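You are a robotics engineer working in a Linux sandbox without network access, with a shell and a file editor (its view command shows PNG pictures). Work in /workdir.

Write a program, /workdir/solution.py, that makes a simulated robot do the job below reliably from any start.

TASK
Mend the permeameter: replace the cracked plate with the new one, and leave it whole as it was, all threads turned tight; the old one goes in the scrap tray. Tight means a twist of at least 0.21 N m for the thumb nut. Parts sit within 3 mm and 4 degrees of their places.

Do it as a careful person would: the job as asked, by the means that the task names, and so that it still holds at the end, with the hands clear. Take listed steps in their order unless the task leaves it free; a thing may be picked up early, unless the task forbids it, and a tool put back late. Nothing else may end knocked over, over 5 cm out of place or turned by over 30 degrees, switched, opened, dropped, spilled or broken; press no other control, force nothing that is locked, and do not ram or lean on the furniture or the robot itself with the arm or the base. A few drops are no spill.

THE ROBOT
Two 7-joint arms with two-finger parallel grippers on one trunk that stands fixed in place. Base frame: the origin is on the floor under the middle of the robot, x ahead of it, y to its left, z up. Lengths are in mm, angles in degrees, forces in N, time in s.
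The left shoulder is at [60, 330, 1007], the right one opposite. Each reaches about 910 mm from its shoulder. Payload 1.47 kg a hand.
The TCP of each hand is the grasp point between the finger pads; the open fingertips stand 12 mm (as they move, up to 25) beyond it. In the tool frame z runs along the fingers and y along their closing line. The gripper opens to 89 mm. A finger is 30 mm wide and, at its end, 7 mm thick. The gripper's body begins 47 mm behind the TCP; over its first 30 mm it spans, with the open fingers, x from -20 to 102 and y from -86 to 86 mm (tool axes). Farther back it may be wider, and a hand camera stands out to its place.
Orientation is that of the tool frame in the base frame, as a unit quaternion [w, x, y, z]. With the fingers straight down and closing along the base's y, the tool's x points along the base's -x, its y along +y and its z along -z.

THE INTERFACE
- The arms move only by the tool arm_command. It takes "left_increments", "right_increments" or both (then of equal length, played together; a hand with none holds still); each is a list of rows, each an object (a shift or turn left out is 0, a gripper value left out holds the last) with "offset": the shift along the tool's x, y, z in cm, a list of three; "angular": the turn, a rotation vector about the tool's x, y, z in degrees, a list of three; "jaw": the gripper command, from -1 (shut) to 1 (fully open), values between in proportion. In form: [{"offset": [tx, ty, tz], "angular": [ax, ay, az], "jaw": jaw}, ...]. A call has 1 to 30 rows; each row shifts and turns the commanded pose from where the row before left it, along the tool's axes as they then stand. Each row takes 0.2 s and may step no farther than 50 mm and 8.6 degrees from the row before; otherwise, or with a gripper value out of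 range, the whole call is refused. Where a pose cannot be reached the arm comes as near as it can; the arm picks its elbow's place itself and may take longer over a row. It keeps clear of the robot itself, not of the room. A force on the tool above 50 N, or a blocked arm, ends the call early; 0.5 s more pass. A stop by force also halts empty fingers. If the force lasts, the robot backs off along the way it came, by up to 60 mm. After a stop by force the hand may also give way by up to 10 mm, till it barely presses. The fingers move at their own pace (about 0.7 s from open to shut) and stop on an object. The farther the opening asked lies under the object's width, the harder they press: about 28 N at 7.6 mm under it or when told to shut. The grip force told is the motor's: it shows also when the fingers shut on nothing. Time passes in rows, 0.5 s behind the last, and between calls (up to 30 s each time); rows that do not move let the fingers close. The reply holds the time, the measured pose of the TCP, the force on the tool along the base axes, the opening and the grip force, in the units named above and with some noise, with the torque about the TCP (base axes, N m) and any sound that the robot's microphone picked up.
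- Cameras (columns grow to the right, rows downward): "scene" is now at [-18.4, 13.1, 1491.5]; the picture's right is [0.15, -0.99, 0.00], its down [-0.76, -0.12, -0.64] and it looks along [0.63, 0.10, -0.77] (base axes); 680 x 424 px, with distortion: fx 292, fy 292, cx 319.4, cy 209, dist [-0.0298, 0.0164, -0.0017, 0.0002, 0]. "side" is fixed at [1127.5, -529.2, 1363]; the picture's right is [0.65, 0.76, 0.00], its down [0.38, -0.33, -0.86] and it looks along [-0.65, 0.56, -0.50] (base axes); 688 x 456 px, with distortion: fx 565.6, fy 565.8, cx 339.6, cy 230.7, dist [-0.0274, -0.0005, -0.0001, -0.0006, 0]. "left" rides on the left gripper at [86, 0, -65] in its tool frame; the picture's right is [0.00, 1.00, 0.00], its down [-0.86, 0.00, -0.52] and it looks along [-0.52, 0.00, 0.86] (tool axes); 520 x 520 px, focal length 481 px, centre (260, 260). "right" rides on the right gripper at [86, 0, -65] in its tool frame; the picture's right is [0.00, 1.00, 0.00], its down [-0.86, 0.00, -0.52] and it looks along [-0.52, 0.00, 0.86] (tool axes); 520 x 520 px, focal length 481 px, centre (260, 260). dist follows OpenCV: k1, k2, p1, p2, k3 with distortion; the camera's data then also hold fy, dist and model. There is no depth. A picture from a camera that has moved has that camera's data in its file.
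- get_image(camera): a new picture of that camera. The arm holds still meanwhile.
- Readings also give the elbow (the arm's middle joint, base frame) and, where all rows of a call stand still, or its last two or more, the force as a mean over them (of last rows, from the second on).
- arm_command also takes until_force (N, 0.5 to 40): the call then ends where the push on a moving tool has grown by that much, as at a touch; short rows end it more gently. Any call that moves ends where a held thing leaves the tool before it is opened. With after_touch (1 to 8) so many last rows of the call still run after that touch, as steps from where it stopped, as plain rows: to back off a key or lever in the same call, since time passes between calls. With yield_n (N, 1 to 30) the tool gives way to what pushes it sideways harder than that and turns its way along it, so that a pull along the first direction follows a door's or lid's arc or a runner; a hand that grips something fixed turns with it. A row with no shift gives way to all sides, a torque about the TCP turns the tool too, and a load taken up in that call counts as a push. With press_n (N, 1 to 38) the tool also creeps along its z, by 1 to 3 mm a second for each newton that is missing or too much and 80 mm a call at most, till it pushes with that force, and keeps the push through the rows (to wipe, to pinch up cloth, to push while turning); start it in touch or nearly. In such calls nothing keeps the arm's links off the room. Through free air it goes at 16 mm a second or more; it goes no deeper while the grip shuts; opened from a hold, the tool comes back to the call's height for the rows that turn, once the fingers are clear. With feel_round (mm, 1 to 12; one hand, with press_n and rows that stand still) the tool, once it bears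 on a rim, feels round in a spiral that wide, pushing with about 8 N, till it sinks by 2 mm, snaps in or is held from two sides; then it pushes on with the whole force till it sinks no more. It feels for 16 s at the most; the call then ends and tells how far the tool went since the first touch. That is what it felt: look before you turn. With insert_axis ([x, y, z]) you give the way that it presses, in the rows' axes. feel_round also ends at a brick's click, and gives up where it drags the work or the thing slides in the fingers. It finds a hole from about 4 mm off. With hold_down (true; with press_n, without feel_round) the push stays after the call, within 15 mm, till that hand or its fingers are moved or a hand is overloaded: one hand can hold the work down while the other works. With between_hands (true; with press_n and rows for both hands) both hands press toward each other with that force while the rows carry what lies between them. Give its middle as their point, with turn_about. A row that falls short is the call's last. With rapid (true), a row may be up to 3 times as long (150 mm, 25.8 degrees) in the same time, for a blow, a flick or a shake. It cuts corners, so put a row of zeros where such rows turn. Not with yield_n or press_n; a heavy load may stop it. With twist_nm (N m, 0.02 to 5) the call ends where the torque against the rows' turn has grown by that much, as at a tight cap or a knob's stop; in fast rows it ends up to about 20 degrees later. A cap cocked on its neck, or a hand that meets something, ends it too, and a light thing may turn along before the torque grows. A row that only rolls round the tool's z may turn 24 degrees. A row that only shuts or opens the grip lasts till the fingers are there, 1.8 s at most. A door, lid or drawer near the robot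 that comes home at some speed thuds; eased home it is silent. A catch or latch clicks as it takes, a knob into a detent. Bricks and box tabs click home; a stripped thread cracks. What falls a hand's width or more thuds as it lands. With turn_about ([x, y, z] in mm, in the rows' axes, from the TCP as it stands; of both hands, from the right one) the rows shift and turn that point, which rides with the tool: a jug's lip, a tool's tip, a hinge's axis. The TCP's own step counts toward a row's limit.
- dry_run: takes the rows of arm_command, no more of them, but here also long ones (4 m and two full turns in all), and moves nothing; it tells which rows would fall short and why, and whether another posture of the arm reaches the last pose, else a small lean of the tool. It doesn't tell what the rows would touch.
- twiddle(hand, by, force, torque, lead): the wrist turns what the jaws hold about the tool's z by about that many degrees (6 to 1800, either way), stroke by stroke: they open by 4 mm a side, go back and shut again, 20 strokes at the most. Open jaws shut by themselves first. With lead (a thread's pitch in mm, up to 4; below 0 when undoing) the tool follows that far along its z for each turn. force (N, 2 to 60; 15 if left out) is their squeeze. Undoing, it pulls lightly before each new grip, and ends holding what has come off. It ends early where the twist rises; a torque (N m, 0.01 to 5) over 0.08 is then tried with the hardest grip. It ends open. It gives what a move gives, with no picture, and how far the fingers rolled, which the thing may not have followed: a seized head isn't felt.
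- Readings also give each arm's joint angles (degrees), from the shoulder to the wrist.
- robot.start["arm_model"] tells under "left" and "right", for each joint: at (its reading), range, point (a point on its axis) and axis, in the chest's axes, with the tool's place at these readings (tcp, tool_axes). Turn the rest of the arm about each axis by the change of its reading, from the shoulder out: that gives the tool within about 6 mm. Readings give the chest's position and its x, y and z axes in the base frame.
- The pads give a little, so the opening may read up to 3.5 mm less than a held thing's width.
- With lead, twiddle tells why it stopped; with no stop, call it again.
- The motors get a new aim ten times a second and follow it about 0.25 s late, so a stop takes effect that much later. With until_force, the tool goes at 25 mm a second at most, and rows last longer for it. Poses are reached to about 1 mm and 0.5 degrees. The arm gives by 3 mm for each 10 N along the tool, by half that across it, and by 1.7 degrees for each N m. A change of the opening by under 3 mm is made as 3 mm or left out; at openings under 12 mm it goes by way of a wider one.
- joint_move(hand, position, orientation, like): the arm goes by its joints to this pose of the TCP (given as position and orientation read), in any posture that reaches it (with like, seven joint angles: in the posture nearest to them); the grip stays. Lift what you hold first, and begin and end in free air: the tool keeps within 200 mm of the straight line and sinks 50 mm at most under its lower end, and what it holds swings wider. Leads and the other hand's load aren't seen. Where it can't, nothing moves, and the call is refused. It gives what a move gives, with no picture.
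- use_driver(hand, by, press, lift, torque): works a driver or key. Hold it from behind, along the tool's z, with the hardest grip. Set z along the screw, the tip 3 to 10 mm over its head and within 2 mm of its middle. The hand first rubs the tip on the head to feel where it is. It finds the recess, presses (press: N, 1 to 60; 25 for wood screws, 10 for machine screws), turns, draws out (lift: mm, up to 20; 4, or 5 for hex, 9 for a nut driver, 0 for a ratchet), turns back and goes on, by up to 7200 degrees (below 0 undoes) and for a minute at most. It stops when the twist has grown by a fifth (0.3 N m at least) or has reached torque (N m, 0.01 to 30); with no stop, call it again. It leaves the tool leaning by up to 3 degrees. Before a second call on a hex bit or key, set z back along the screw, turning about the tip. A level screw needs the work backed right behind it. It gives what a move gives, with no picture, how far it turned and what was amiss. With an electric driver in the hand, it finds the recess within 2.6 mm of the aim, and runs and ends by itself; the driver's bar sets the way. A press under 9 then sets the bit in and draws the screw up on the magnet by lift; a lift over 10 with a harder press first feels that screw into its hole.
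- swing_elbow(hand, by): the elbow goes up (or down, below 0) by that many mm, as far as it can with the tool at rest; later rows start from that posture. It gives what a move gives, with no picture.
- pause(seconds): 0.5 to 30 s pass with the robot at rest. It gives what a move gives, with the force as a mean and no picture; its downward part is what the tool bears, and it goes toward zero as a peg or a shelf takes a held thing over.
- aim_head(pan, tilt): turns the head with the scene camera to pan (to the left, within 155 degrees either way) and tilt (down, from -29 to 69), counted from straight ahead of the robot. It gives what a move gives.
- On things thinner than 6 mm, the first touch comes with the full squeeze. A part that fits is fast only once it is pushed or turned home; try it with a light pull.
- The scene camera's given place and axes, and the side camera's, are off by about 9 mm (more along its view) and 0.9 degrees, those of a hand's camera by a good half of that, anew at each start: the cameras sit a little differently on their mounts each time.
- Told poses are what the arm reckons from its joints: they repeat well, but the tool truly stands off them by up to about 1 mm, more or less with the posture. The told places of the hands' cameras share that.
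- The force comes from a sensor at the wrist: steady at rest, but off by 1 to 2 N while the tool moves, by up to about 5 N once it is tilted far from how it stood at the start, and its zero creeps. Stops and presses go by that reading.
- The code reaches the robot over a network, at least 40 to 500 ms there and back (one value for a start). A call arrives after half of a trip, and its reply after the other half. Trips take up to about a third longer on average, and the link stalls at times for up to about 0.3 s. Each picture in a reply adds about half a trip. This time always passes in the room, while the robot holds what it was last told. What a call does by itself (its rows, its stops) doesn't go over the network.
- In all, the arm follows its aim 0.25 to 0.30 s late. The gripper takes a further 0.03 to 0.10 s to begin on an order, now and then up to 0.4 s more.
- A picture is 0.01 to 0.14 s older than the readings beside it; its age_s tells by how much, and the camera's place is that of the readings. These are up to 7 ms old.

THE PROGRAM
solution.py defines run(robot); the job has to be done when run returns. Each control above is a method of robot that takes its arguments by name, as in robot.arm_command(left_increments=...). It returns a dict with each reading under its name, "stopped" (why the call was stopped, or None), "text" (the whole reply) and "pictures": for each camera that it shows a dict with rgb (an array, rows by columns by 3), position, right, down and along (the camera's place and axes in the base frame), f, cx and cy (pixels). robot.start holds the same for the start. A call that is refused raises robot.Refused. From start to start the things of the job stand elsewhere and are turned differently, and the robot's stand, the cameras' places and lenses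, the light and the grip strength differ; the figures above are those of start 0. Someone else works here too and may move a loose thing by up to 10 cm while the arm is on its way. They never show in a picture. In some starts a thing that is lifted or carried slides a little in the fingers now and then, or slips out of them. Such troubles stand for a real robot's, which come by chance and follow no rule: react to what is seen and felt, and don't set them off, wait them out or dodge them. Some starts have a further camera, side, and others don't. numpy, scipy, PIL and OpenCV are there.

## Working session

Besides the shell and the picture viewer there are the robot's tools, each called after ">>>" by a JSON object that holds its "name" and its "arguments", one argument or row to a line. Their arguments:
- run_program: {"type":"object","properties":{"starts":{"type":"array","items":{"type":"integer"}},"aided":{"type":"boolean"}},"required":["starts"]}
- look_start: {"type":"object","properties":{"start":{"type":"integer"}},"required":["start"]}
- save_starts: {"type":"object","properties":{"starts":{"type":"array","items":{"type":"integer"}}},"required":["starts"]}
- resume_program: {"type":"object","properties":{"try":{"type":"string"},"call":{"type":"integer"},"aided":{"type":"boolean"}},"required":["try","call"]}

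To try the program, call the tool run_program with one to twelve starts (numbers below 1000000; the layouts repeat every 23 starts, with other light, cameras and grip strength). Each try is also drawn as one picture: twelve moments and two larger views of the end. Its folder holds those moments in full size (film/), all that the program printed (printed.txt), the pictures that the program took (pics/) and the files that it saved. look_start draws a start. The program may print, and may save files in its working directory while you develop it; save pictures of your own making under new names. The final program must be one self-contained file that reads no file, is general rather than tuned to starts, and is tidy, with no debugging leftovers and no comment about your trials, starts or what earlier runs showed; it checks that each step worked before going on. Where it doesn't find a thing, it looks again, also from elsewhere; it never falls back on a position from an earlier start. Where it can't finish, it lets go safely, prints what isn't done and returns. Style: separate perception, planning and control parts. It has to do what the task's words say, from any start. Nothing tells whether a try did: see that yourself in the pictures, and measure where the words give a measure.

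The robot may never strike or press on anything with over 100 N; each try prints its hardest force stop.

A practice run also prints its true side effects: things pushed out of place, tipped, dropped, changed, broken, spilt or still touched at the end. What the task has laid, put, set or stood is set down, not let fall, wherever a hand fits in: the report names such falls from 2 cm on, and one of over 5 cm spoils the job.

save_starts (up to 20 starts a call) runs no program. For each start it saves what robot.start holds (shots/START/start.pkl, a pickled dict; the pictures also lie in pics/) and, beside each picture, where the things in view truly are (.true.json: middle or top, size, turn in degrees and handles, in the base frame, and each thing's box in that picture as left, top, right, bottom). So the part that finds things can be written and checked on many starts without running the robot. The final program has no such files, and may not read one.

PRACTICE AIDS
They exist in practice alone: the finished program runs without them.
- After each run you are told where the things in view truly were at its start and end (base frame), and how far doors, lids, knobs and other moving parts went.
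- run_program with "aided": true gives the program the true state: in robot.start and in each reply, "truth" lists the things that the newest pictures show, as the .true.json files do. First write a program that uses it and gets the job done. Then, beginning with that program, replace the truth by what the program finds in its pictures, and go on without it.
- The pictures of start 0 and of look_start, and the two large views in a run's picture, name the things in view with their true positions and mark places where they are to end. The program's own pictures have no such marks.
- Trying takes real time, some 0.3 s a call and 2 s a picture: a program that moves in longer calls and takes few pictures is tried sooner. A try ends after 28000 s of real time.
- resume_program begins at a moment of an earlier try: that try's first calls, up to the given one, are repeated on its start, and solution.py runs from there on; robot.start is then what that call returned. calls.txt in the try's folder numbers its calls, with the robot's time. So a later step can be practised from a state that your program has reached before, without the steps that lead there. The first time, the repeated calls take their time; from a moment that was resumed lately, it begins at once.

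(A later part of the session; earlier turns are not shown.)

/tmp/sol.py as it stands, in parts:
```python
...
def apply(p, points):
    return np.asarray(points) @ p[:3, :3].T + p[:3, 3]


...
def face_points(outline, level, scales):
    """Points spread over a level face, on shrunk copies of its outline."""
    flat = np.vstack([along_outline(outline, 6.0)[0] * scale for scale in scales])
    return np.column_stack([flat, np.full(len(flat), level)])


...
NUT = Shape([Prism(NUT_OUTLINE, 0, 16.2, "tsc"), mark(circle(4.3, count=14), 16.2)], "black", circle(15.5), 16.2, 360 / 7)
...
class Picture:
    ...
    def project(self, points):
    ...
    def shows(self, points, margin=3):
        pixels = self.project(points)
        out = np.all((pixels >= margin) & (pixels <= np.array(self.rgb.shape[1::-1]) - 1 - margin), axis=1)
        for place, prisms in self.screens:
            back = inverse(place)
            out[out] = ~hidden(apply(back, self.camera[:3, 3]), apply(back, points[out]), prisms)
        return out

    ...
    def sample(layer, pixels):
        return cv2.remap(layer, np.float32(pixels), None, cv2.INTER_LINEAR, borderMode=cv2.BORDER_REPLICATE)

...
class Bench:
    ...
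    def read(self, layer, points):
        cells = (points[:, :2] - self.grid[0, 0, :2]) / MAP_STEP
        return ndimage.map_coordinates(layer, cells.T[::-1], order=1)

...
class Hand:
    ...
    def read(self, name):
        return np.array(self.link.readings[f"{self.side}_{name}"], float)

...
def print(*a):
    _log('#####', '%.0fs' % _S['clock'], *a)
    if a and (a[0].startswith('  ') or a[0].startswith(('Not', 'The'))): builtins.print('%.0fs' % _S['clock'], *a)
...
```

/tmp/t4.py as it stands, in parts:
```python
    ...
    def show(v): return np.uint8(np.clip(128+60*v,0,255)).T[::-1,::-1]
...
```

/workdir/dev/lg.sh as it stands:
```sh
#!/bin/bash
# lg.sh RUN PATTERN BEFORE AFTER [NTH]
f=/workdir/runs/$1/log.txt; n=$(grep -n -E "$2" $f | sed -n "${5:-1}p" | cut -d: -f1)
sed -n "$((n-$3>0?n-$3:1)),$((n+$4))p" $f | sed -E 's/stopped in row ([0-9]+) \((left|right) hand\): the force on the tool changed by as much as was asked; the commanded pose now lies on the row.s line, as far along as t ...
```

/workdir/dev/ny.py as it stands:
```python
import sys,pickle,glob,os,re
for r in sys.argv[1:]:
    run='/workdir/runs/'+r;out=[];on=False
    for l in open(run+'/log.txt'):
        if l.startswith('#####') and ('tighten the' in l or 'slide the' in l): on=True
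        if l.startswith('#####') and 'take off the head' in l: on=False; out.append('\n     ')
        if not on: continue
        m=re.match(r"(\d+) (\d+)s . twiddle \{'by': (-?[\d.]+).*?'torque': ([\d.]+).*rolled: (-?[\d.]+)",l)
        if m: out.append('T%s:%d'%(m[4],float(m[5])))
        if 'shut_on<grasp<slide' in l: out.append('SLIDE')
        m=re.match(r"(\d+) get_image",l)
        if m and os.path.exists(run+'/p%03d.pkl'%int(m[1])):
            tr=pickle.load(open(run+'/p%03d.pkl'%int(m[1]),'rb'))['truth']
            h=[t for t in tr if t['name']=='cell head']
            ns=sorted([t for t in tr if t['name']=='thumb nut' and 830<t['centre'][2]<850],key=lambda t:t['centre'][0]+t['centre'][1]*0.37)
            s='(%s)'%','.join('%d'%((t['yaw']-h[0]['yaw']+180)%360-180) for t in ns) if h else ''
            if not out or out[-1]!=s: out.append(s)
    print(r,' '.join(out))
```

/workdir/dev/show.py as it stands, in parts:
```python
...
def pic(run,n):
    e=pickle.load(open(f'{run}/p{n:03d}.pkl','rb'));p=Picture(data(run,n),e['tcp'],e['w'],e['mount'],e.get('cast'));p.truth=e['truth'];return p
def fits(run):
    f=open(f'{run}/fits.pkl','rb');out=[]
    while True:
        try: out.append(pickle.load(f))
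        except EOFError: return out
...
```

View /workdir/view/a.png

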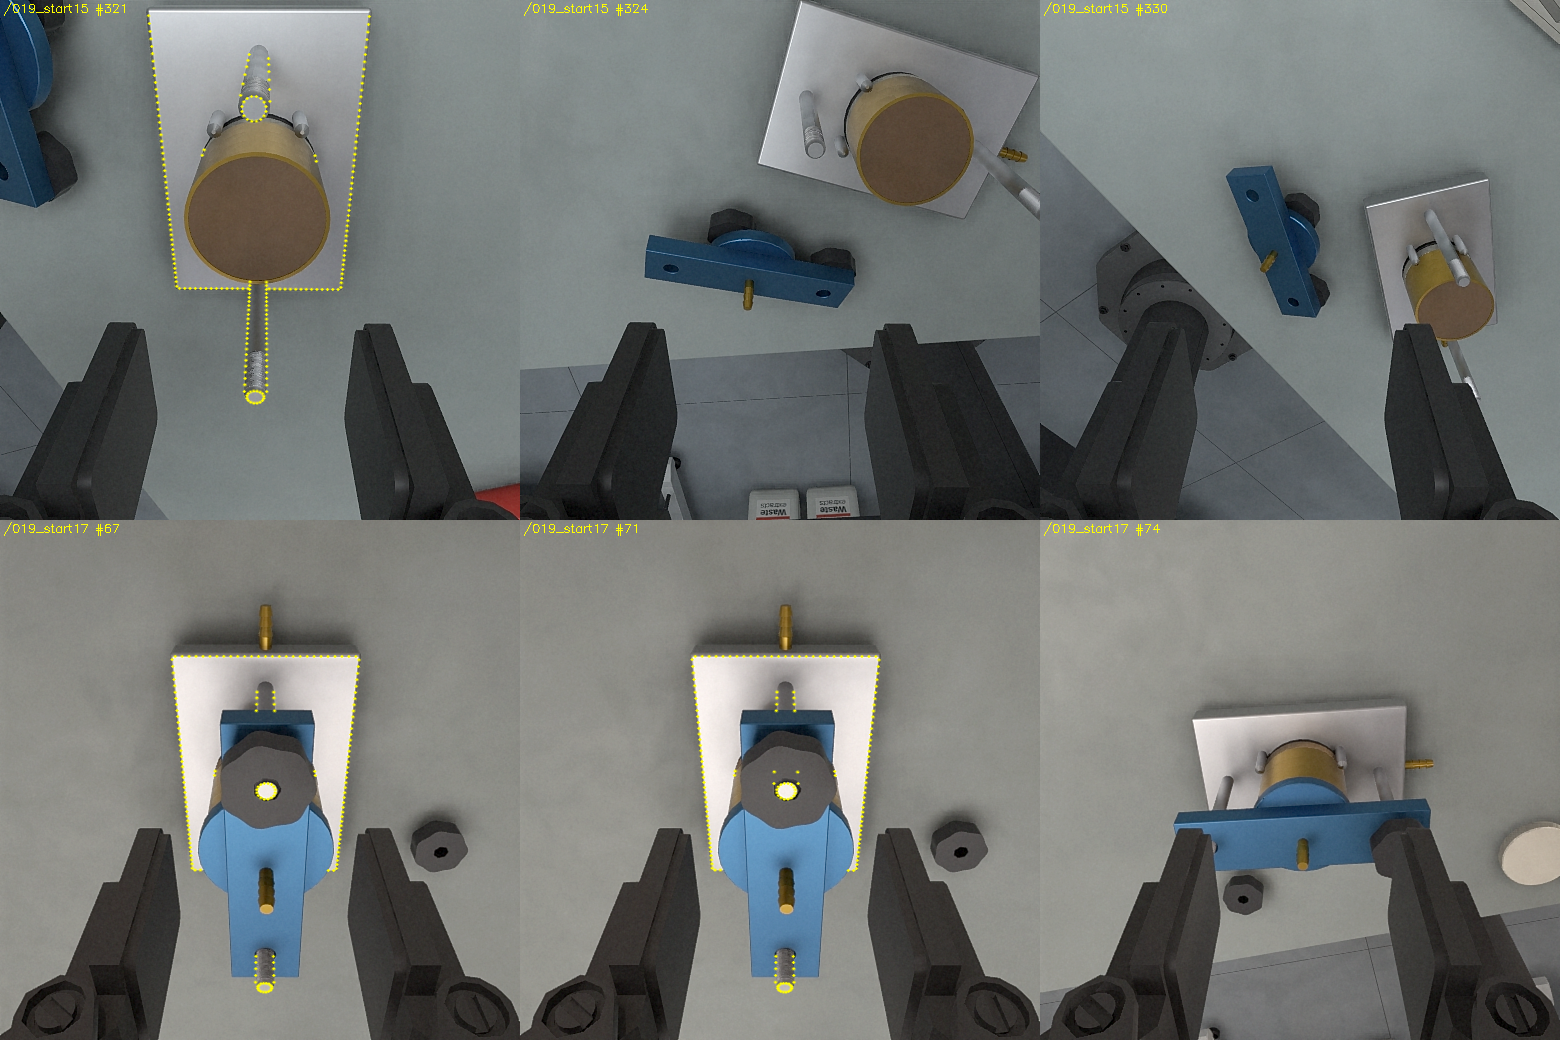

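```bash
cd /workdir && for r in runs/01[4-9]*; do grep -H -E "left the tool|slipped out" $r/log.txt | cut -c1-200 | sed 's/runs.//; s/.log.txt//' ; done; cat > /tmp/t1.py <<'E'
import sys; sys.argv=['x']
exec(open('/workdir/dev/show.py').read().split("if __name__")[0])
import re
# tones on the nut's top for all find_on_cell / find_in_hand / find nut pictures
for run in sorted(glob.glob('/workdir/runs/019*'))+sorted(glob.glob('/workdir/runs/018*')):
    out={}
    for name,m,screens,place,prisms,args in fits(run):
        if len(prisms)==2 and len(prisms[0][0])==56:
            pl=place if place is not None else (args[0] if name=='find_on_cell' and '17' in run[-2:] else None)
            if pl is None: continue
            if len(out.get(name,[]))>3: continue
            p=pic(run,m);pts=apply(pl,face_points(NUT.face,NUT.level,(0.5,0.65,0.8)))
            pts=pts[p.shows(pts)]
            if len(pts)<5: continue
            t=p.sample(np.float32(p.tones),p.project(pts)[None])[0]
            out.setdefault(name,[]).append(np.round(np.median(t,0)[[0,2]],2).tolist())
    print(run[-11:],out)
E
python /tmp/t1.py
```

```text
014_start2:114 544s l 22rows  p[611.3 240.4 912.2] F[ 0.5 -0.8  0. ] Mz 0.00 w 0.0 J7 -20 heard: thud | stopped in row 22 (left hand): the held thing left the tool; the commanded pose is 
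014_start2:##### 545s   the thumb nut slipped out of the fingers
016_start2:93 488s l 5rows  p[611.8 240.6 824.4] F[ 0.3 -0.8 -0.1] Mz 0.01 w 15.6 g 0 J7 37 heard: thud | stopped in row 5 (left hand): the held thing left the tool; the commanded pose is
016_start2:##### 490s   the thumb nut slipped out of the fingers
016_start2:338 878s l 13rows  p[631.4 164.1 911. ] F[ 0.  -0.6 -0.3] Mz 0.00 w 38.7 g 0 J7 -46 stopped in row 4 (left hand): the held thing left the tool; the commanded pose is now the me
016_start2:##### 879s   the new plate slipped out of the fingers
017_start1:330 1027s r 9rows  p[ 629.7 -112.8  911. ] F[ 0.4 -0.4 -0.1] Mz -0.01 w 16.0 g 0 J7 31 heard: thud | stopped in row 4 (right hand): the held thing left the tool; the commanded 
017_start1:##### 1029s   the thumb nut slipped out of the fingers
017_start8:109 514s l 22rows {'until_force': 10.0} p[629.7 101.3 868.4] F[ 0.2 -0.3  0.5] Mz 0.00 w 16.8 g 0 J7 -54 stopped in row 12 (left hand): the held thing left the tool; the comman
017_start8:##### 517s   the head slipped out of the fingers
017_start8:271 801s l 11rows  p[592.7 238.2 911.3] F[0.2 0.2 0.5] Mz 0.01 w 38.8 g 0 J7 -25 stopped in row 6 (left hand): the held thing left the tool; the commanded pose is now the measu
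017_start8:##### 802s   the new plate slipped out of the fingers
019_start14:125 556s l idle  p[627.4 207.5 835.3] F[0.7 1.1 2.3] Mz 0.00 w 38.8 g 0 J7 66 stopped in row 1 (left hand): the held thing left the tool; the commanded pose is now the measure
019_start14:##### 557s   the soil ring slipped out of the fingers
019_start15:315 873s l 30rows  p[590.3 280.7 811.4] F[ 0.2 -0.1 -0.2] Mz 0.02 w 17.2 g 0 J7 74 stopped in row 14 (left hand): the held thing left the tool; the commanded pose is now the m
019_start15:##### 874s   the head slipped out of the fingers
019_start16:##### 585s   the cracked plate slipped out of the fingers
019_start22:63 270s l 5rows  p[679.3 296.4 812. ] F[-0.2 -0.2  0. ] Mz 0.00 w 16.0 g 0 J7 6 stopped in row 1 (left hand): the held thing left the tool; the commanded pose is now the measu
019_start22:##### 271s   the thumb nut slipped out of the fingers
/019_start0 {'find_on_cell': [[-1.0299999713897705, 0.009999999776482582], [-0.9300000071525574, 0.009999999776482582], [-1.0, 0.009999999776482582], [-0.949999988079071, 0.009999999776482582]], 'find_in_hand': [[-1.4700000286102295, 0.019999999552965164], [-1.4600000381469727, 0.019999999552965164], [-1.2300000190734863, -0.009999999776482582], [-1.4600000381469727, -0.0]], 'find': [[-0.6299999952316284, 0.019999999552965164], [-0.699999988079071, 0.009999999776482582], [-0.8500000238418579, 0.009999999776482582], [-0.6100000143051147, 0.009999999776482582]]}
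/019_start1 {'find_on_cell': [[-0.7799999713897705, 0.009999999776482582], [-0.7400000095367432, 0.009999999776482582], [-0.8600000143051147, 0.009999999776482582], [-0.8299999833106995, 0.009999999776482582]], 'find_in_hand': [[-0.8399999737739563, 0.019999999552965164], [-0.8600000143051147, 0.009999999776482582], [-1.559999942779541, 0.029999999329447746], [-1.4299999475479126, 0.019999999552965164]], 'find': [[-0.7900000214576721, -0.0], [-1.1100000143051147, -0.0], [-0.8399999737739563, -0.0], [-1.1200000047683716, 0.0]]}
019_start11 {'find_on_cell': [[-1.100000023841858, -0.07000000029802322], [-1.100000023841858, -0.05999999865889549], [-1.2899999618530273, -0.09000000357627869], [-1.1200000047683716, -0.07000000029802322]], 'find_in_hand': [[-1.559999942779541, -0.10999999940395355], [-1.3600000143051147, -0.07000000029802322], [-1.8700000047683716, -0.12999999523162842], [-1.8200000524520874, -0.14000000059604645]], 'find': [[-0.8100000023841858, -0.019999999552965164], [-1.190000057220459, -0.07000000029802322], [-0.800000011920929, -0.029999999329447746], [-1.2300000190734863, -0.07999999821186066]]}
019_start14 {'find_on_cell': [[-0.9800000190734863, 0.009999999776482582], [-0.8799999952316284, 0.019999999552965164], [-1.0, 0.009999999776482582], [-0.9800000190734863, 0.009999999776482582]], 'find_in_hand': [[-1.3799999952316284, 0.029999999329447746], [-1.559999942779541, 0.019999999552965164], [-1.7400000095367432, 0.009999999776482582], [-1.149999976158142, 0.029999999329447746]], 'find': [[-0.6899999976158142, 0.009999999776482582], [-1.1200000047683716, 0.009999999776482582], [-0.8100000023841858, 0.009999999776482582], [-1.25, 0.009999999776482582]]}
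019_start15 {'find_on_cell': [[-1.0199999809265137, 0.009999999776482582], [-0.9200000166893005, 0.009999999776482582]], 'find_in_hand': [[-1.559999942779541, 0.019999999552965164], [-1.5299999713897705, 0.009999999776482582]]}
019_start16 {'find_on_cell': [[-0.7300000190734863, 0.009999999776482582], [-0.6100000143051147, 0.009999999776482582], [-0.8100000023841858, 0.009999999776482582], [-0.75, 0.009999999776482582]], 'find_in_hand': [[-1.4700000286102295, 0.029999999329447746], [-1.399999976158142, 0.019999999552965164], [-1.809999942779541, 0.03999999910593033], [-1.4199999570846558, 0.019999999552965164]], 'find': [[-0.8100000023841858, 0.0], [-1.2000000476837158, 0.009999999776482582], [-0.800000011920929, 0.009999999776482582], [-1.2400000095367432, 0.019999999552965164]]}
019_start17 {'find_on_cell': [[-0.5899999737739563, 0.009999999776482582], [-0.5400000214576721, 0.009999999776482582], [-0.5400000214576721, 0.009999999776482582], [-0.5400000214576721, 0.019999999552965164]], 'find_in_hand': [[-1.600000023841858, 0.03999999910593033]]}
019_start19 {'find_on_cell': [[-0.8100000023841858, 0.009999999776482582], [-0.7099999785423279, 0.009999999776482582], [-0.8600000143051147, 0.009999999776482582], [-0.8100000023841858, 0.009999999776482582]], 'find_in_hand': [[-1.5800000429153442, 0.019999999552965164], [-1.3300000429153442, 0.009999999776482582], [-1.690000057220459, 0.03999999910593033], [-1.5800000429153442, 0.009999999776482582]], 'find': [[-0.8399999737739563, 0.009999999776482582], [-1.2400000095367432, 0.009999999776482582], [-0.8500000238418579, 0.009999999776482582], [-1.190000057220459, 0.009999999776482582]]}
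019_start20 {'find_on_cell': [[-0.9599999785423279, 0.019999999552965164], [-0.8999999761581421, 0.019999999552965164], [-0.949999988079071, 0.019999999552965164], [-0.9399999976158142, 0.019999999552965164]], 'find_in_hand': [[-1.5700000524520874, 0.029999999329447746], [-1.409999966621399, 0.029999999329447746], [-1.559999942779541, 0.05999999865889549], [-1.559999942779541, 0.05000000074505806]], 'find': [[-0.8199999928474426, 0.009999999776482582], [-1.149999976158142, 0.009999999776482582], [-0.7599999904632568, 0.019999999552965164], [-0.800000011920929, 0.009999999776482582]]}
019_start21 {'find_on_cell': [[-0.8299999833106995, 0.019999999552965164], [-0.8100000023841858, 0.019999999552965164], [-0.9200000166893005, 0.019999999552965164], [-0.8899999856948853, 0.019999999552965164]], 'find_in_hand': [[-1.5199999809265137, 0.029999999329447746], [-1.2999999523162842, 0.019999999552965164], [-1.4299999475479126, 0.019999999552965164], [-1.5099999904632568, 0.029999999329447746]], 'find': [[-0.7099999785423279, 0.009999999776482582], [-0.7099999785423279, 0.009999999776482582], [-0.800000011920929, 0.009999999776482582], [-1.2300000190734863, 0.009999999776482582]]}
019_start22 {'find_on_cell': [[-0.75, 0.009999999776482582], [-0.6800000071525574, 0.0], [-0.8399999737739563, 0.0], [-0.7599999904632568, 0.0]], 'find_in_hand': [[-1.4800000190734863, 0.019999999552965164], [-1.2100000381469727, -0.009999999776482582], [-1.5700000524520874, 0.029999999329447746], [-1.5, -0.0]], 'find': [[-0.8700000047683716, 0.0], [-0.8600000143051147, 0.0], [-0.5799999833106995, 0.009999999776482582], [-0.8500000238418579, -0.0]]}
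/019_start6 {'find_on_cell': [[-1.2000000476837158, -0.0], [-1.0800000429153442, -0.0], [-1.2400000095367432, -0.009999999776482582], [-1.1799999475479126, -0.0]], 'find_in_hand': [[-1.6299999952316284, 0.019999999552965164], [-1.5099999904632568, 0.019999999552965164], [-1.6200000047683716, 0.019999999552965164], [-1.7400000095367432, 0.019999999552965164]], 'find': [[-0.7599999904632568, 0.0], [-1.1699999570846558, 0.0], [-0.8500000238418579, 0.0], [-1.2699999809265137, 0.009999999776482582]]}
018_start12 {'find_on_cell': [[-0.9300000071525574, -0.029999999329447746], [-0.8199999928474426, -0.05000000074505806], [-0.8899999856948853, -0.03999999910593033], [-0.8999999761581421, -0.03999999910593033]], 'find_in_hand': [[-1.4800000190734863, 0.03999999910593033], [-1.340000033378601, 0.019999999552965164], [-1.7000000476837158, 0.07000000029802322], [-0.9800000190734863, -0.05999999865889549]], 'find': [[-0.6200000047683716, -0.019999999552965164], [-0.9800000190734863, 0.0], [-0.7900000214576721, -0.009999999776482582], [-1.159999966621399, 0.019999999552965164]]}
018_start13 {'find_on_cell': [[-0.6000000238418579, -0.009999999776482582], [-0.5699999928474426, -0.009999999776482582], [-0.6600000262260437, -0.009999999776482582], [-0.6299999952316284, -0.009999999776482582]], 'find_in_hand': [[-1.5499999523162842, -0.0], [-1.440000057220459, -0.029999999329447746], [-1.7599999904632568, 0.0], [-1.1799999475479126, -0.009999999776482582]], 'find': [[-0.8600000143051147, -0.019999999552965164], [-1.25, -0.009999999776482582], [-0.8999999761581421, -0.019999999552965164], [-1.309999942779541, -0.019999999552965164]]}
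018_start18 {'find_on_cell': [[-0.800000011920929, 0.019999999552965164], [-0.6899999976158142, 0.019999999552965164], [-0.7799999713897705, 0.019999999552965164], [-0.75, 0.019999999552965164]], 'find_in_hand': [[-1.6799999475479126, 0.03999999910593033], [-1.4800000190734863, 0.029999999329447746], [-1.600000023841858, 0.029999999329447746], [-1.3200000524520874, 0.019999999552965164]], 'find': [[-0.8399999737739563, 0.009999999776482582], [-1.100000023841858, 0.019999999552965164], [-0.8299999833106995, 0.009999999776482582], [-1.25, 0.009999999776482582]]}
```

```bash
cd /workdir && cat dev/e8.py; grep -l -i "break\|torque" runs/0{03,04,05,06,07,08,09,10,11,12}_start2/printed.txt; wc runs/0{09,10,11,12}_start2/printed.txt; python dev/ny.py 019_start11 019_start1 019_start6 018_start18 018_start12
```

```text
def run(robot):
    L=Arm(robot,'left');Rr=Arm(robot,'right')
    Rr.go([380,-300,1100],down(0))
    L.last=Rr.last
    n=np.array([637,140,0.]);Z=np.array([0,0,1.])
    L.go([560,140,1000],down(30))
    L.turn_to(100,n+920*Z);L.jaw(46)
    L.go(n+861.5*Z,step=10,until_force=5);weigh(L)
    L.jaw(10);weigh(L)
    for k in range(8):
        L.cmd([{'angular':[0,0,-3]},{},{}],True)
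    print(tr(L.last,'thumb nut','cell base'))
    L.roll(-150,-0.5)
    print(tr(L.last,'thumb nut','cell base'))
    L.roll(240,0.7,rate=8,twist_nm=0.1)
    print(tr(L.last,'thumb nut','cell base'))
    weigh(L)
    for k in range(8):
        L.cmd([{'angular':[0,0,3]},{},{}],True)
        print(tr(L.last,'thumb nut','cell base'))
        if abs(L.last['left_moment'][2])>0.36: break
    L.jaw(46);L.sync();L.go(n+861.5*Z,down(150))
    rep=L.take(robot.twiddle(hand='left',by=-200,force=20,lead=-1.25),True);print(tr(L.last,'thumb nut','cell base'))
    rep=L.take(robot.twiddle(hand='left',by=500,force=15,lead=1.25,torque=0.3),True);print(tr(L.last,'thumb nut','cell base'))
    L.sync();L.go(n+861.5*Z,down(yawof(L.R)));L.jaw(10);weigh(L)
    for k in range(6):
        L.cmd([{'angular':[0,0,-2]},{},{}],True)
    L.jaw(50)
    L.go(n+920*Z);L.turn_to(89,[636,90,920]);L.go([636,90,822.5+tip(32)],step=10,until_force=5);weigh(L);L.jaw(10)
    for k in range(5):
        L.go(L.cp+[0,0,2]);weigh(L)
    print(tr(L.last,*ALL))
    L.go(L.cp-[0,0,10],step=2)
    L.jaw(50)
runs/012_start2/printed.txt
   45  1283  6490 runs/009_start2/printed.txt
   68  2226 11232 runs/010_start2/printed.txt
   34   404  2303 runs/011_start2/printed.txt
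   74  2854 17229 runs/012_start2/printed.txt
  221  6767 37254 total
019_start11 (0,0) SLIDE (0,0) T0.8:-900 T0.8:-730 T0.8:-540 (0) T0.8:-890 T0.8:-720 T0.8:-720 () 
      (87,86) T0.08:668 (118,85) T0.8:-120 (-123,86) T0.08:428 (-123,6) T0.32:60 (-171,6) T0.32:14 (-171,5) T0.32:9 (-175,5) T0.32:16 (-175,4) SLIDE (-176,-179) (-163,-179)
019_start1 (0,0) SLIDE (0,0) T0.8:-900 T0.8:-790 T0.8:-540 (0) T0.8:-900 T0.8:-780 T0.8:-540 () 
      (91,67) T0.08:296 (129,67) T0.8:-120 (-111,67) T0.08:219 (-111,160) T0.32:61 (169,160) T0.32:1 (169,154) T0.32:1 (160,154) T0.32:1 (160,153) SLIDE (160,154) (161,153)
019_start6 (0,0) SLIDE (0,0) T0.8:-870 T0.8:-710 T0.8:-720 (0) T0.8:-870 T0.8:-720 T0.8:-720 () 
      (-168,-153) T0.08:237 (-166,-39) T0.8:-318 (-166,-80) T0.08:240 (-35,-81) T0.8:-120 (85,-81) T0.08:268 (86,-19) T0.32:120 (-34,-19) T0.32:0 (-34,-23) T0.32:9 (-34,-23) T0.32:0 (-34,-24) SLIDE (-34,-23)
018_start18 (0,0) SLIDE (0,0) T0.8:-900 T0.8:-800 T0.8:-540 (0) T0.8:-900 T0.8:-790 T0.8:-540 () 
      (94,159) T0.08:354 (94,140) T0.8:-120 (94,-99) T0.08:286 (145,-99) T0.32:84 (145,174) T0.32:1 (145,174) T0.32:1 (145,174) T0.32:1 (144,174) SLIDE (145,174)
018_start12 (0,0) T0.8:-840 T0.8:-710 T0.8:-720 (0) T0.8:-830 T0.8:-720 T0.8:-720 () 
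      (35,-57) T0.08:376 (34,-106) T0.8:-120 (35,9) T0.08:379 (-18,9) T0.32:55 (-18,-32) T0.32:1 (-25,-32) T0.32:9 (-24,-38) T0.32:1 (-24,-38) SLIDE (-25,-38)
```

```bash
cd /workdir && W=230 dev/lg.sh 019_start11 "leave the cell" 22 22; ls runs/019_start11 | grep -v pkl; ls runs/019_start11/film
```

```text
482 1394s l jaw p[696.6 57.8 911.1] F[ 0.2 0.1 -0.4] Mz 0.04 w 44.0 g 0 J7 -1 [jaws<over_seat<inspect<height_of]
 find_cell #484: cell at [652.1 80.5 739.1] yaw 154.0 tilt 0.0 sup 0.95/188 pur 0.93 ERR [ 0.6 -0.1] z -0.9 yaw 0.0 
 find_on_cell #484: thumb nut at [696.8 58.6 831.7] yaw -163.6 tilt 0.0 sup 0.88/76 pur 1.00 ERR [-0.2 -0.4] z -1.3 
485 1400s l 13rows u5.0 p[697.1 58.2 861.5] F[ 0.3 0.2 -0.3] Mz 0.06 w 44.0 g 0 J7 -1 [feel<approach<turn<clamp]
486 1401s l 1rows p[697.1 58.2 861.3] F[ 0.4 0.1 -0.4] Mz 0.06 w 44.0 g 0 J7 -1 [follow<move<twiddle<turn]
487 1402s l idle p[697.1 58.2 861.3] F[ 0.4 0.2 -0.4] Mz 0.06 w 44.0 g 0 J7 -1 [trim<twiddle<turn<clamp]
488 1415s l twiddle {'by': 900.0, 'force': 15, 'torque': 0.32, 'lead': 1.25} p[697.4 58.4 861.5] F[ 0.6 0.2 -0.5] Mz 0.05 w 48.1 g 0 J7 -18 fingers rolled: 16.0 | strokes: 2 | stopped: the twist at the wrist rose to the torque ask
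489 1416s l 3rows p[696.7 58.1 910.2] F[ 0.5 0.2 -0.3] Mz 0.04 w 47.7 g 0 J7 -18 [follow<move<rise<hover]
490 1418s l 3rows p[696.9 58.5 911.1] F[ 0.4 0.2 -0.2] Mz 0.04 w 48.1 g 0 J7 -1 [follow<move<hover<over_seat]
491 1419s l jaw p[697. 58.5 911.2] F[ 0.3 0.4 -0.3] Mz 0.04 w 44.0 g 0 J7 -1 [jaws<over_seat<inspect<height_of]
 find_cell #493: cell at [652.1 80.7 739.1] yaw 154.0 tilt 0.0 sup 0.97/188 pur 0.93 ERR [0.6 0. ] z -0.9 yaw 0.0 
 find_on_cell #493: thumb nut at [697.1 58.7 832.1] yaw -165.5 tilt 0.0 sup 0.88/77 pur 1.00 ERR [ 0.1 -0.3] z -0.9 
494 1422s l 4rows p[607.5 102.6 910.7] F[ 0.4 0.1 -0.3] Mz 0.05 w 44.0 g 0 J7 -1 [follow<move<hover<over_seat]
495 1424s l jaw p[606.5 102.4 910.7] F[ 0.5 0.2 -0.3] Mz 0.04 w 44.0 g 0 J7 -1 [jaws<over_seat<inspect<height_of]
 find_cell #497: cell at [651.8 80.2 739.1] yaw 153.8 tilt 0.0 sup 0.99/139 pur 1.00 ERR [ 0.3 -0.5] z -0.9 yaw -0.2 
 find_on_cell #497: thumb nut at [606.4 102.4 831.2] yaw 172.1 tilt 0.0 sup 0.94/77 pur 1.00 ERR [-0.6 0.4] z -1.8 
##### 1425s leave the cell where it stood
498 1426s l 2rows p[651.2 79.9 911.2] F[ 0.2 0.2 -0.1] Mz 0.04 w 44.0 g 0 J7 -1 [follow<move<hover<over_seat]
499 1427s l jaw p[650.9 80.1 910.9] F[ 0.4 0.3 -0.2] Mz 0.05 w 44.0 g 0 J7 -1 [jaws<over_seat<inspect<slide]
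 find_cell #501: cell at [651.8 80.5 739.1] yaw 154.0 tilt 0.0 sup 0.97/215 pur 0.96 ERR [ 0.3 -0.1] z -0.9 yaw -0.0 
 find_on_cell #501: cell head at [652. 80.6 810.1] yaw 153.7 tilt 0.0 sup 0.99/201 pur 0.96 ERR [ 0. -0.4] z -0.9 yaw -0.3 
502 1432s l 16rows u5.0 p[651.8 80.2 846.3] F[ 0.5 0.3 -0.3] Mz 0.06 w 44.0 g 0 J7 -0 [feel<approach<grasp<slide]
503 1433s l jaw p[651.8 80.7 847. ] F[ 1. 1.1 -0.3] Mz 0.01 w 31.8 g 28 J7 -0 [jaws<shut_on<grasp<slide]
504 1434s l 3rows p[651.8 80.6 847. ] F[ 1. 2.6 -2.3] Mz 0.07 w 31.8 g 28 J7 -0 [follow<move<slide<put_back]
505 1437s l 9rows p[664.7 74. 847.4] F[-7.1 4.4 -0.4] Mz -0.10 w 31.8 g 27 J7 -1 [follow<move<slide<put_back]
506 1438s l idle p[664.8 74. 847.4] F[-7.1 4.5 -0.4] Mz -0.08 w 31.8 g 28 J7 -1 [trim<slide<put_back]
507 1438s l 1rows p[665.2 73.8 847.7] F[-7.4 4. -1.8] Mz 0.01 w 31.8 g 28 J7 -0 [follow<move<trim<slide]
508 1439s l idle p[665.2 73.8 847.7] F[-7.3 4. -2.2] Mz 0.04 w 31.8 g 27 J7 -0 [trim<slide<put_back]
509 1440s l 1rows p[666. 73.4 848.3] F[-9.9 4.3 -1. ] Mz 0.06 w 31.8 g 28 J7 -0 [follow<move<trim<slide]
510 1441s l idle p[666.1 73.5 848.3] F[-9.7 4.4 -1.2] Mz 0.05 w 31.8 g 28 J7 -1 [trim<slide<put_back]
511 1442s l 1rows p[668. 72.7 847.7] F[-5.8 2.2 -5.1] Mz 0.15 w 31.8 g 28 J7 -0 [follow<move<trim<slide]
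512 1443s l idle p[668.1 72.7 847.7] F[-5.8 2.3 -5.2] Mz 0.11 w 31.8 g 28 J7 -0 [trim<slide<put_back]
513 1444s l 1rows p[668.1 72.7 847.8] F[-4.4 0.9 -7.7] Mz 0.11 w 31.8 g 28 J7 -0 [follow<move<trim<slide]
514 1445s l 3rows p[668.1 72.8 847.8] F[-4.5 0.9 -6.2] Mz 0.12 w 31.8 g 28 J7 -0 [follow<move<slide<put_back]
515 1447s l jaw p[668.2 72.5 848. ] F[ 0.5 0.3 -0.3] Mz 0.05 w 44.4 g 0 J7 -0 [jaws<slide<put_back]
516 1448s l 4rows p[671.3 74.5 916.5] F[ 0.4 0.3 -0.7] Mz 0.06 w 44.4 g 0 J7 -0 [follow<move<rise<hover]
517 1449s l 1rows p[671.5 74.7 916.5] F[ 0.5 0.4 -0.4] Mz 0.06 w 44.4 g 0 J7 -0 [follow<move<hover<over_seat]
calls.txt
film
film.png
log.txt
pics
printed.txt
solution.py
00_0s.png
01_22s.png
02_51s.png
03_74s.png
04_96s.png
05_295s.png
06_450s.png
07_604s.png
08_752s.png
09_936s.png
10_1239s.png
11_1501s.png
```

```bash
cd /workdir && cut -c1-260 runs/012_start2/printed.txt | head -75; W=230 dev/lg.sh 019_start11 "leave the cell" -20 60
```

```text
go right [ 380 -300 1100] -> [ 379.6 -301.  1099.9] err [-0.4 -1.  -0.1] rot 0.26 F [-0.3  0.  -0.4] w 88.8 t 1.9 
go left [ 560  140 1000] -> [559.8 139.3 999.9] err [-0.2 -0.7 -0.1] rot 0.33 F [ 0.   0.  -0.1] w 88.8 t 4.2 
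   real 0.9
go left [637. 140. 920.] -> [636.4 139.9 920.3] err [-0.6 -0.1  0.3] rot 0.27 F [-0.5  0.2  1. ] w 88.8 t 7.1 
jaw 46 -> 45.9 gf 0.0 F [-0.2  0.4  0. ] p [637.5 139.1 919.6] 
go left [637.  140.  861.5] -> [636.9 139.6 861.2] err [-0.1 -0.4 -0.3] rot 0.25 F [-0.3  0.   0.1] w 45.9 t 12.3 
clock: 13.5 | position: [637.0, 139.7, 861.7] | orientation: [0.002, 0.765, -0.643, 0.0] | wrist_force: [-0.4, -0.1, 0.1] | mean force: [-0.35, 0.03, 0.14] | moment: [0.01, -0.05, 0.0] | grip_width: 45.9 | gripper_force: 0.1 | joint angles: [52.4, 41.5, -45.6,
jaw 10 -> 31.2 gf 27.6 F [-2.6  0.2  0.5] p [636.4 139.6 861.6] 
clock: 16.1 | position: [636.4, 139.6, 861.6] | orientation: [0.002, 0.765, -0.643, 0.0] | wrist_force: [-2.8, 0.0, 0.5] | mean force: [-2.82, 0.03, 0.4] | moment: [-0.02, 0.0, 0.01] | grip_width: 31.2 | gripper_force: 27.9 | joint angles: [52.4, 41.5, -45.6, 
clock: 17.5 | position: [636.4, 140.1, 861.6] | orientation: [0.003, 0.78, -0.626, -0.002] | wrist_force: [-4.9, 0.9, 0.8] | mean force: [-4.71, 0.77, 0.67] | moment: [-0.01, -0.01, -0.16] | grip_width: 31.2 | gripper_force: 28.5 | joint angles: [52.4, 41.7, -
clock: 18.8 | position: [636.4, 139.7, 861.7] | orientation: [0.002, 0.797, -0.604, -0.002] | wrist_force: [-4.2, 0.6, 0.5] | mean force: [-4.11, 0.64, 0.46] | moment: [-0.03, -0.01, -0.11] | grip_width: 30.9 | gripper_force: 27.5 | joint angles: [52.8, 41.8, 
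clock: 20.1 | position: [636.3, 139.6, 861.6] | orientation: [0.001, 0.814, -0.581, 0.0] | wrist_force: [-3.7, 0.2, 0.6] | mean force: [-3.87, 0.25, 0.61] | moment: [-0.02, 0.08, -0.03] | grip_width: 30.0 | gripper_force: 27.8 | joint angles: [53.2, 41.9, -46.
clock: 21.5 | position: [636.4, 139.2, 861.7] | orientation: [0.001, 0.826, -0.564, -0.001] | wrist_force: [-4.4, 0.7, 0.7] | mean force: [-4.33, 0.68, 0.62] | moment: [0.01, -0.07, -0.23] | grip_width: 29.7 | gripper_force: 28.6 | joint angles: [53.3, 42.1, -
clock: 22.8 | position: [636.4, 139.2, 861.7] | orientation: [0.001, 0.841, -0.541, -0.001] | wrist_force: [-4.9, 0.6, 0.3] | mean force: [-4.72, 0.64, 0.24] | moment: [0.02, -0.04, -0.24] | grip_width: 29.7 | gripper_force: 28.0 | joint angles: [53.6, 42.3, -
clock: 24.2 | position: [636.3, 139.2, 861.7] | orientation: [0.0, 0.854, -0.52, 0.0] | wrist_force: [-5.1, 0.8, 0.5] | mean force: [-4.9, 0.81, 0.4] | moment: [0.03, -0.07, -0.27] | grip_width: 29.7 | gripper_force: 27.6 | joint angles: [54.8, 43.1, -49.2, 88
clock: 25.5 | position: [636.2, 139.2, 861.7] | orientation: [0.0, 0.868, -0.496, 0.0] | wrist_force: [-4.9, 0.4, 0.6] | mean force: [-4.82, 0.47, 0.57] | moment: [0.01, -0.02, -0.24] | grip_width: 29.7 | gripper_force: 27.8 | joint angles: [55.0, 43.3, -49.6,
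clock: 26.9 | position: [636.2, 139.2, 861.7] | orientation: [0.0, 0.881, -0.473, 0.0] | wrist_force: [-5.0, 0.6, 0.7] | mean force: [-4.93, 0.73, 0.71] | moment: [0.0, -0.05, -0.22] | grip_width: 29.7 | gripper_force: 28.2 | joint angles: [55.3, 43.5, -50.0, 
[('cell base', [636.0, 80.0, 795.0], -91.0, 0), ('thumb nut', [637.0, 140.0, 841.0], -78.0, 0), ('thumb nut', [635.0, 40.0, 841.0], -91.0, 0)]
clock: 29.0 | position: [636.5, 138.1, 862.4] | orientation: [0.002, 0.683, 0.73, -0.002] | wrist_force: [-1.1, -3.0, -0.1] | moment: [-0.19, -0.01, -0.04] | grip_width: 29.7 | gripper_force: 27.6 | joint angles: [65.1, 57.8, -71.2, 86.5, 56.0, 76.2, 82.1] | e
   real 4.2
[('cell base', [636.0, 80.0, 795.0], -91.0, 0), ('thumb nut', [637.0, 140.0, 841.0], 72.0, 0), ('thumb nut', [635.0, 40.0, 841.0], -91.0, 0)]
clock: 34.0 | position: [636.2, 139.5, 861.7] | orientation: [-0.003, 0.906, -0.423, -0.001] | wrist_force: [-1.6, -0.7, -0.2] | moment: [-0.01, -0.05, -0.14] | grip_width: 29.7 | gripper_force: 28.0 | joint angles: [55.8, 43.8, -50.7, 88.5, 35.8, 65.1, -52.5]
   real 9.7
[('cell base', [636.0, 80.0, 795.0], -91.0, 0), ('thumb nut', [637.0, 140.0, 841.0], -72.0, 0), ('thumb nut', [635.0, 40.0, 841.0], -91.0, 0)]
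clock: 35.2 | position: [636.2, 139.4, 861.7] | orientation: [-0.003, 0.907, -0.422, -0.001] | wrist_force: [-0.9, -0.3, -0.1] | mean force: [-1.11, -0.47, -0.15] | moment: [0.01, -0.08, -0.12] | grip_width: 29.7 | gripper_force: 27.7 | joint angles: [55.8, 43
clock: 36.6 | position: [636.2, 139.4, 861.7] | orientation: [-0.004, 0.898, -0.441, -0.001] | wrist_force: [-0.5, -0.4, -0.1] | mean force: [-0.68, -0.53, -0.13] | moment: [0.0, -0.04, 0.16] | grip_width: 29.7 | gripper_force: 28.2 | joint angles: [55.6, 43.6
[('cell base', [636.0, 80.0, 795.0], -91.0, 0), ('thumb nut', [637.0, 140.0, 841.0], -74.0, 0), ('thumb nut', [635.0, 40.0, 841.0], -91.0, 0)]
clock: 37.9 | position: [636.3, 139.5, 861.7] | orientation: [-0.004, 0.885, -0.465, -0.001] | wrist_force: [-0.2, -0.4, -0.3] | mean force: [-0.31, -0.38, -0.31] | moment: [0.0, -0.03, 0.19] | grip_width: 29.7 | gripper_force: 28.0 | joint angles: [55.2, 43.3
[('cell base', [636.0, 80.0, 795.0], -91.0, 0), ('thumb nut', [637.0, 140.0, 841.0], -77.0, 0), ('thumb nut', [635.0, 40.0, 841.0], -91.0, 0)]
clock: 39.3 | position: [636.3, 139.5, 861.7] | orientation: [-0.004, 0.874, -0.486, -0.001] | wrist_force: [-0.1, -0.1, -0.2] | mean force: [0.0, 0.04, -0.13] | moment: [0.03, -0.05, 0.17] | grip_width: 29.7 | gripper_force: 27.7 | joint angles: [54.8, 43.0, 
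[('cell base', [636.0, 80.0, 795.0], -91.0, 0), ('thumb nut', [637.0, 140.0, 841.0], -80.0, 0), ('thumb nut', [635.0, 40.0, 841.0], -91.0, 0)]
clock: 40.6 | position: [636.3, 139.5, 861.7] | orientation: [-0.004, 0.86, -0.51, -0.001] | wrist_force: [-0.2, -0.1, -0.2] | mean force: [-0.18, -0.19, -0.28] | moment: [0.01, -0.03, 0.26] | grip_width: 29.7 | gripper_force: 27.6 | joint angles: [54.4, 42.6,
[('cell base', [636.0, 80.0, 795.0], -91.0, 0), ('thumb nut', [637.0, 140.0, 841.0], -83.0, 0), ('thumb nut', [635.0, 40.0, 841.0], -91.0, 0)]
clock: 41.9 | position: [636.4, 139.6, 861.7] | orientation: [-0.003, 0.847, -0.531, 0.0] | wrist_force: [-0.3, -0.6, -0.4] | mean force: [-0.19, -0.62, -0.28] | moment: [0.04, -0.05, 0.26] | grip_width: 29.7 | gripper_force: 28.3 | joint angles: [54.0, 42.3, 
[('cell base', [636.0, 80.0, 795.0], -91.0, 0), ('thumb nut', [637.0, 140.0, 841.0], -86.0, 0), ('thumb nut', [635.0, 40.0, 841.0], -91.0, 0)]
clock: 43.3 | position: [636.4, 139.6, 861.7] | orientation: [-0.003, 0.833, -0.553, 0.0] | wrist_force: [0.1, -0.3, -0.2] | mean force: [0.08, -0.36, -0.01] | moment: [0.02, -0.02, 0.26] | grip_width: 29.7 | gripper_force: 28.3 | joint angles: [53.6, 42.0, -4
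[('cell base', [636.0, 80.0, 795.0], -91.0, 0), ('thumb nut', [637.0, 140.0, 841.0], -89.0, 0), ('thumb nut', [635.0, 40.0, 841.0], -91.0, 0)]
clock: 44.6 | position: [636.4, 139.6, 861.7] | orientation: [-0.002, 0.822, -0.57, 0.0] | wrist_force: [-0.2, -0.5, -0.1] | mean force: [-0.16, -0.48, -0.06] | moment: [0.0, -0.02, 0.6] | grip_width: 29.7 | gripper_force: 27.5 | joint angles: [54.2, 42.4, -47
[('cell base', [636.0, 80.0, 795.0], -91.0, 0), ('thumb nut', [637.0, 140.0, 841.0], -91.0, 0), ('thumb nut', [635.0, 40.0, 841.0], -91.0, 0)]
jaw 46 -> 45.9 gf 0.1 F [-0.3 -0.2 -0.2] p [636.4 139.6 861.7] 
go left [637.  140.  861.5] -> [636.4 139.6 861.7] err [-0.6 -0.4  0.2] rot 0.37 F [-0.2 -0.4 -0.3] w 45.9 t 47.7 
clock: 67.2 | position: [636.9, 138.5, 862.4] | orientation: [0.001, 0.094, 0.996, 0.002] | wrist_force: [-0.3, 0.1, 0.0] | mean force: [-0.32, 0.16, -0.01] | moment: [-0.02, -0.06, -0.01] | grip_width: 45.6 | gripper_force: 0.1 | joint angles: [65.8, 59.5, -7
[('cell base', [636.0, 80.0, 795.0], -91.0, 0), ('thumb nut', [637.0, 140.0, 842.0], 102.0, 0), ('thumb nut', [635.0, 40.0, 841.0], -91.0, 0)]
clock: 84.5 | position: [636.8, 139.1, 861.9] | orientation: [0.0, 0.982, 0.187, 0.003] | wrist_force: [0.1, -0.3, 0.0] | mean force: [0.17, -0.28, 0.03] | moment: [0.04, 0.01, 0.0] | grip_width: 44.7 | gripper_force: 0.0 | joint angles: [50.7, 39.9, -42.5, 89
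[('cell base', [635.0, 80.0, 795.0], -92.0, 0), ('thumb nut', [637.0, 140.0, 841.0], -91.0, 0), ('thumb nut', [634.0, 40.0, 841.0], -92.0, 0)]
go left [637.  140.  861.5] -> [636.7 140.1 861.7] err [-0.3  0.1  0.2] rot 0.34 F [-0.1 -0.5 -0.1] w 44.7 t 85.4 
jaw 10 -> 29.7 gf 28.1 F [ 2.4 -1.2  0.8] p [638.  139.5 862.6] 
clock: 88.0 | position: [638.0, 139.5, 862.6] | orientation: [0.0, 0.982, 0.187, 0.0] | wrist_force: [2.4, -1.3, 0.8] | mean force: [2.38, -1.27, 0.78] | moment: [0.0, -0.01, 0.02] | grip_width: 29.7 | gripper_force: 28.2 | joint angles: [50.2, 40.2, -42.4, 88
clock: 89.3 | position: [638.0, 139.5, 862.6] | orientation: [-0.001, 0.98, 0.201, 0.001] | wrist_force: [2.7, -0.8, 0.8] | mean force: [2.74, -0.62, 0.63] | moment: [0.11, 0.04, -0.29] | grip_width: 29.7 | gripper_force: 28.1 | joint angles: [50.5, 40.3, -42.
clock: 90.7 | position: [637.9, 139.5, 862.7] | orientation: [-0.001, 0.976, 0.218, 0.001] | wrist_force: [3.1, -0.1, 1.3] | mean force: [3.01, -0.12, 1.34] | moment: [0.05, 0.04, -0.3] | grip_width: 29.7 | gripper_force: 28.2 | joint angles: [50.7, 40.4, -43.
clock: 92.0 | position: [637.9, 139.6, 862.7] | orientation: [-0.001, 0.972, 0.233, 0.003] | wrist_force: [2.5, 0.1, 2.1] | mean force: [3.15, 0.03, 1.52] | moment: [0.05, -0.01, -0.28] | grip_width: 29.7 | gripper_force: 28.0 | joint angles: [51.0, 40.4, -43.
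clock: 93.3 | position: [637.9, 139.6, 862.7] | orientation: [0.0, 0.967, 0.254, 0.002] | wrist_force: [3.1, -0.1, 1.0] | mean force: [2.4, 0.16, 1.37] | moment: [0.0, -0.23, -0.25] | grip_width: 29.7 | gripper_force: 28.3 | joint angles: [51.2, 40.5, -43.6, 8
clock: 94.7 | position: [637.8, 139.7, 862.7] | orientation: [-0.001, 0.963, 0.269, 0.003] | wrist_force: [2.8, -0.4, 1.7] | mean force: [3.38, -0.48, 1.59] | moment: [0.05, -0.04, -0.22] | grip_width: 29.7 | gripper_force: 27.6 | joint angles: [51.4, 40.6, -4
clock: 96.0 | position: [637.8, 139.7, 862.6] | orientation: [0.0, 0.958, 0.286, 0.002] | wrist_force: [3.0, -0.6, 1.8] | mean force: [3.03, -0.56, 1.63] | moment: [0.03, -0.14, -0.23] | grip_width: 29.7 | gripper_force: 27.6 | joint angles: [51.5, 40.8, -44.2
jaw 50 -> 49.5 gf 0.1 F [-0.1  0.1 -0.1] p [636.7 140.  861.4] 
go left [637. 140. 920.] -> [636.2 139.9 920.2] err [-0.8 -0.1  0.2] rot 0.38 F [-0.3 -0.1 -0.7] w 49.5 t 98.3 
   real 1.1
go left [636.  90. 920.] -> [636.2  90.4 919.4] err [ 0.2  0.4 -0.6] rot 0.37 F [-0.1  0.1  0.2] w 50.1 t 101.4 
go left [636.   90.  847.7] -> [635.7  89.7 848.5] err [-0.3 -0.3  0.8] rot 0.37 F [-0.1  0.1  0.5] w 49.5 t 105.0 
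clock: 106.2 | position: [635.7, 89.7, 848.8] | orientation: [-0.001, -0.703, 0.711, 0.0] | wrist_force: [-0.1, 0.1, 0.4] | mean force: [-0.09, 0.13, 0.48] | moment: [-0.02, -0.02, 0.0] | grip_width: 49.5 | gripper_force: 0.1 | joint angles: [39.4, 38.6, -22.2
jaw 10 -> 32.1 gf 27.6 F [-0.1 -0.1  0.9] p [635.7  89.6 848. ] 
go left [636.   90.  849.7] -> [635.7  89.7 848.1] err [-0.3 -0.3 -1.6] rot 0.37 F [ 1.3 -0.6 -3.7] w 32.1 t 108.3 
clock: 109.6 | position: [635.7, 89.7, 848.1] | orientation: [0.0, -0.703, 0.711, -0.001] | wrist_force: [0.0, -0.2, -5.0] | mean force: [0.43, -0.3, -4.59] | moment: [-0.07, -0.1, 0.0] | grip_width: 32.1 | gripper_force: 27.8 | joint angles: [39.4, 38.5, -22.
go left [636.   90.  851.7] -> [635.7  89.7 848.1] err [-0.3 -0.3 -3.6] rot 0.37 F [ 1.1 -0.6 -9.3] w 32.1 t 110.5 
clock: 111.7 | position: [635.7, 89.7, 848.1] | orientation: [0.0, -0.703, 0.711, -0.001] | wrist_force: [0.2, -0.4, -10.9] | mean force: [0.43, -0.4, -10.46] | moment: [0.01, -0.12, -0.05] | grip_width: 32.1 | gripper_force: 27.7 | joint angles: [39.4, 38.5, 
go left [636.   90.  853.7] -> [635.7  89.7 848.1] err [-0.3 -0.3 -5.6] rot 0.37 F [  1.3  -0.9 -15.1] w 32.1 t 112.7 
clock: 113.9 | position: [635.7, 89.7, 848.1] | orientation: [0.0, -0.703, 0.711, -0.001] | wrist_force: [1.1, -1.2, -15.0] | mean force: [1.25, -1.14, -15.07] | moment: [-0.01, -0.14, 0.02] | grip_width: 32.1 | gripper_force: 28.1 | joint angles: [39.4, 38.5,
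go left [636.   90.  855.7] -> [635.2  90.  848.1] err [-0.8 -0.  -7.6] rot 0.25 F [  1.4  -1.4 -17.7] w 32.1 t 114.8 
clock: 116.1 | position: [635.1, 90.0, 848.1] | orientation: [-0.001, -0.702, 0.712, -0.001] | wrist_force: [0.6, -1.3, -17.4] | mean force: [0.7, -1.15, -17.42] | moment: [0.0, -0.17, -0.08] | grip_width: 32.1 | gripper_force: 27.8 | joint angles: [39.4, 38.4
go left [636.   90.  857.7] -> [634.5  91.7 848.5] err [-1.5  1.7 -9.2] rot 0.48 F [  0.   -0.2 -19.2] w 32.1 t 117.0 
clock: 118.2 | position: [634.6, 91.5, 848.5] | orientation: [-0.002, -0.703, 0.711, 0.003] | wrist_force: [-0.2, 0.5, -18.8] | mean force: [-0.11, 0.31, -18.99] | moment: [-0.03, -0.01, 0.0] | grip_width: 32.1 | gripper_force: 28.0 | joint angles: [39.3, 38.5
[('cell base', [634.0, 82.0, 795.0], -92.0, 0), ('new plate', [547.0, -64.0, 744.0], -99.0, 0), ('brass soil ring', [634.0, 92.0, 791.0], -91.0, 1), ('cell head', [635.0, 92.0, 832.0], -91.0, 1), ('thumb nut', [636.0, 142.0, 841.0], -79.0, 1), ('thumb nut', [6
go left [636.   90.  847.7] -> [635.2  91.3 848.2] err [-0.8  1.3  0.5] rot 0.26 F [-6.6  3.   0.3] w 32.1 t 120.1 
jaw 50 -> 49.5 gf 0.0 F [ 0.1 -0.3  0.3] p [634.9  91.3 846.9] dev/lg.sh: line 4: n--20>0?n--20:1: arithmetic syntax error in expression (error token is "20>0?n--20:1")
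```

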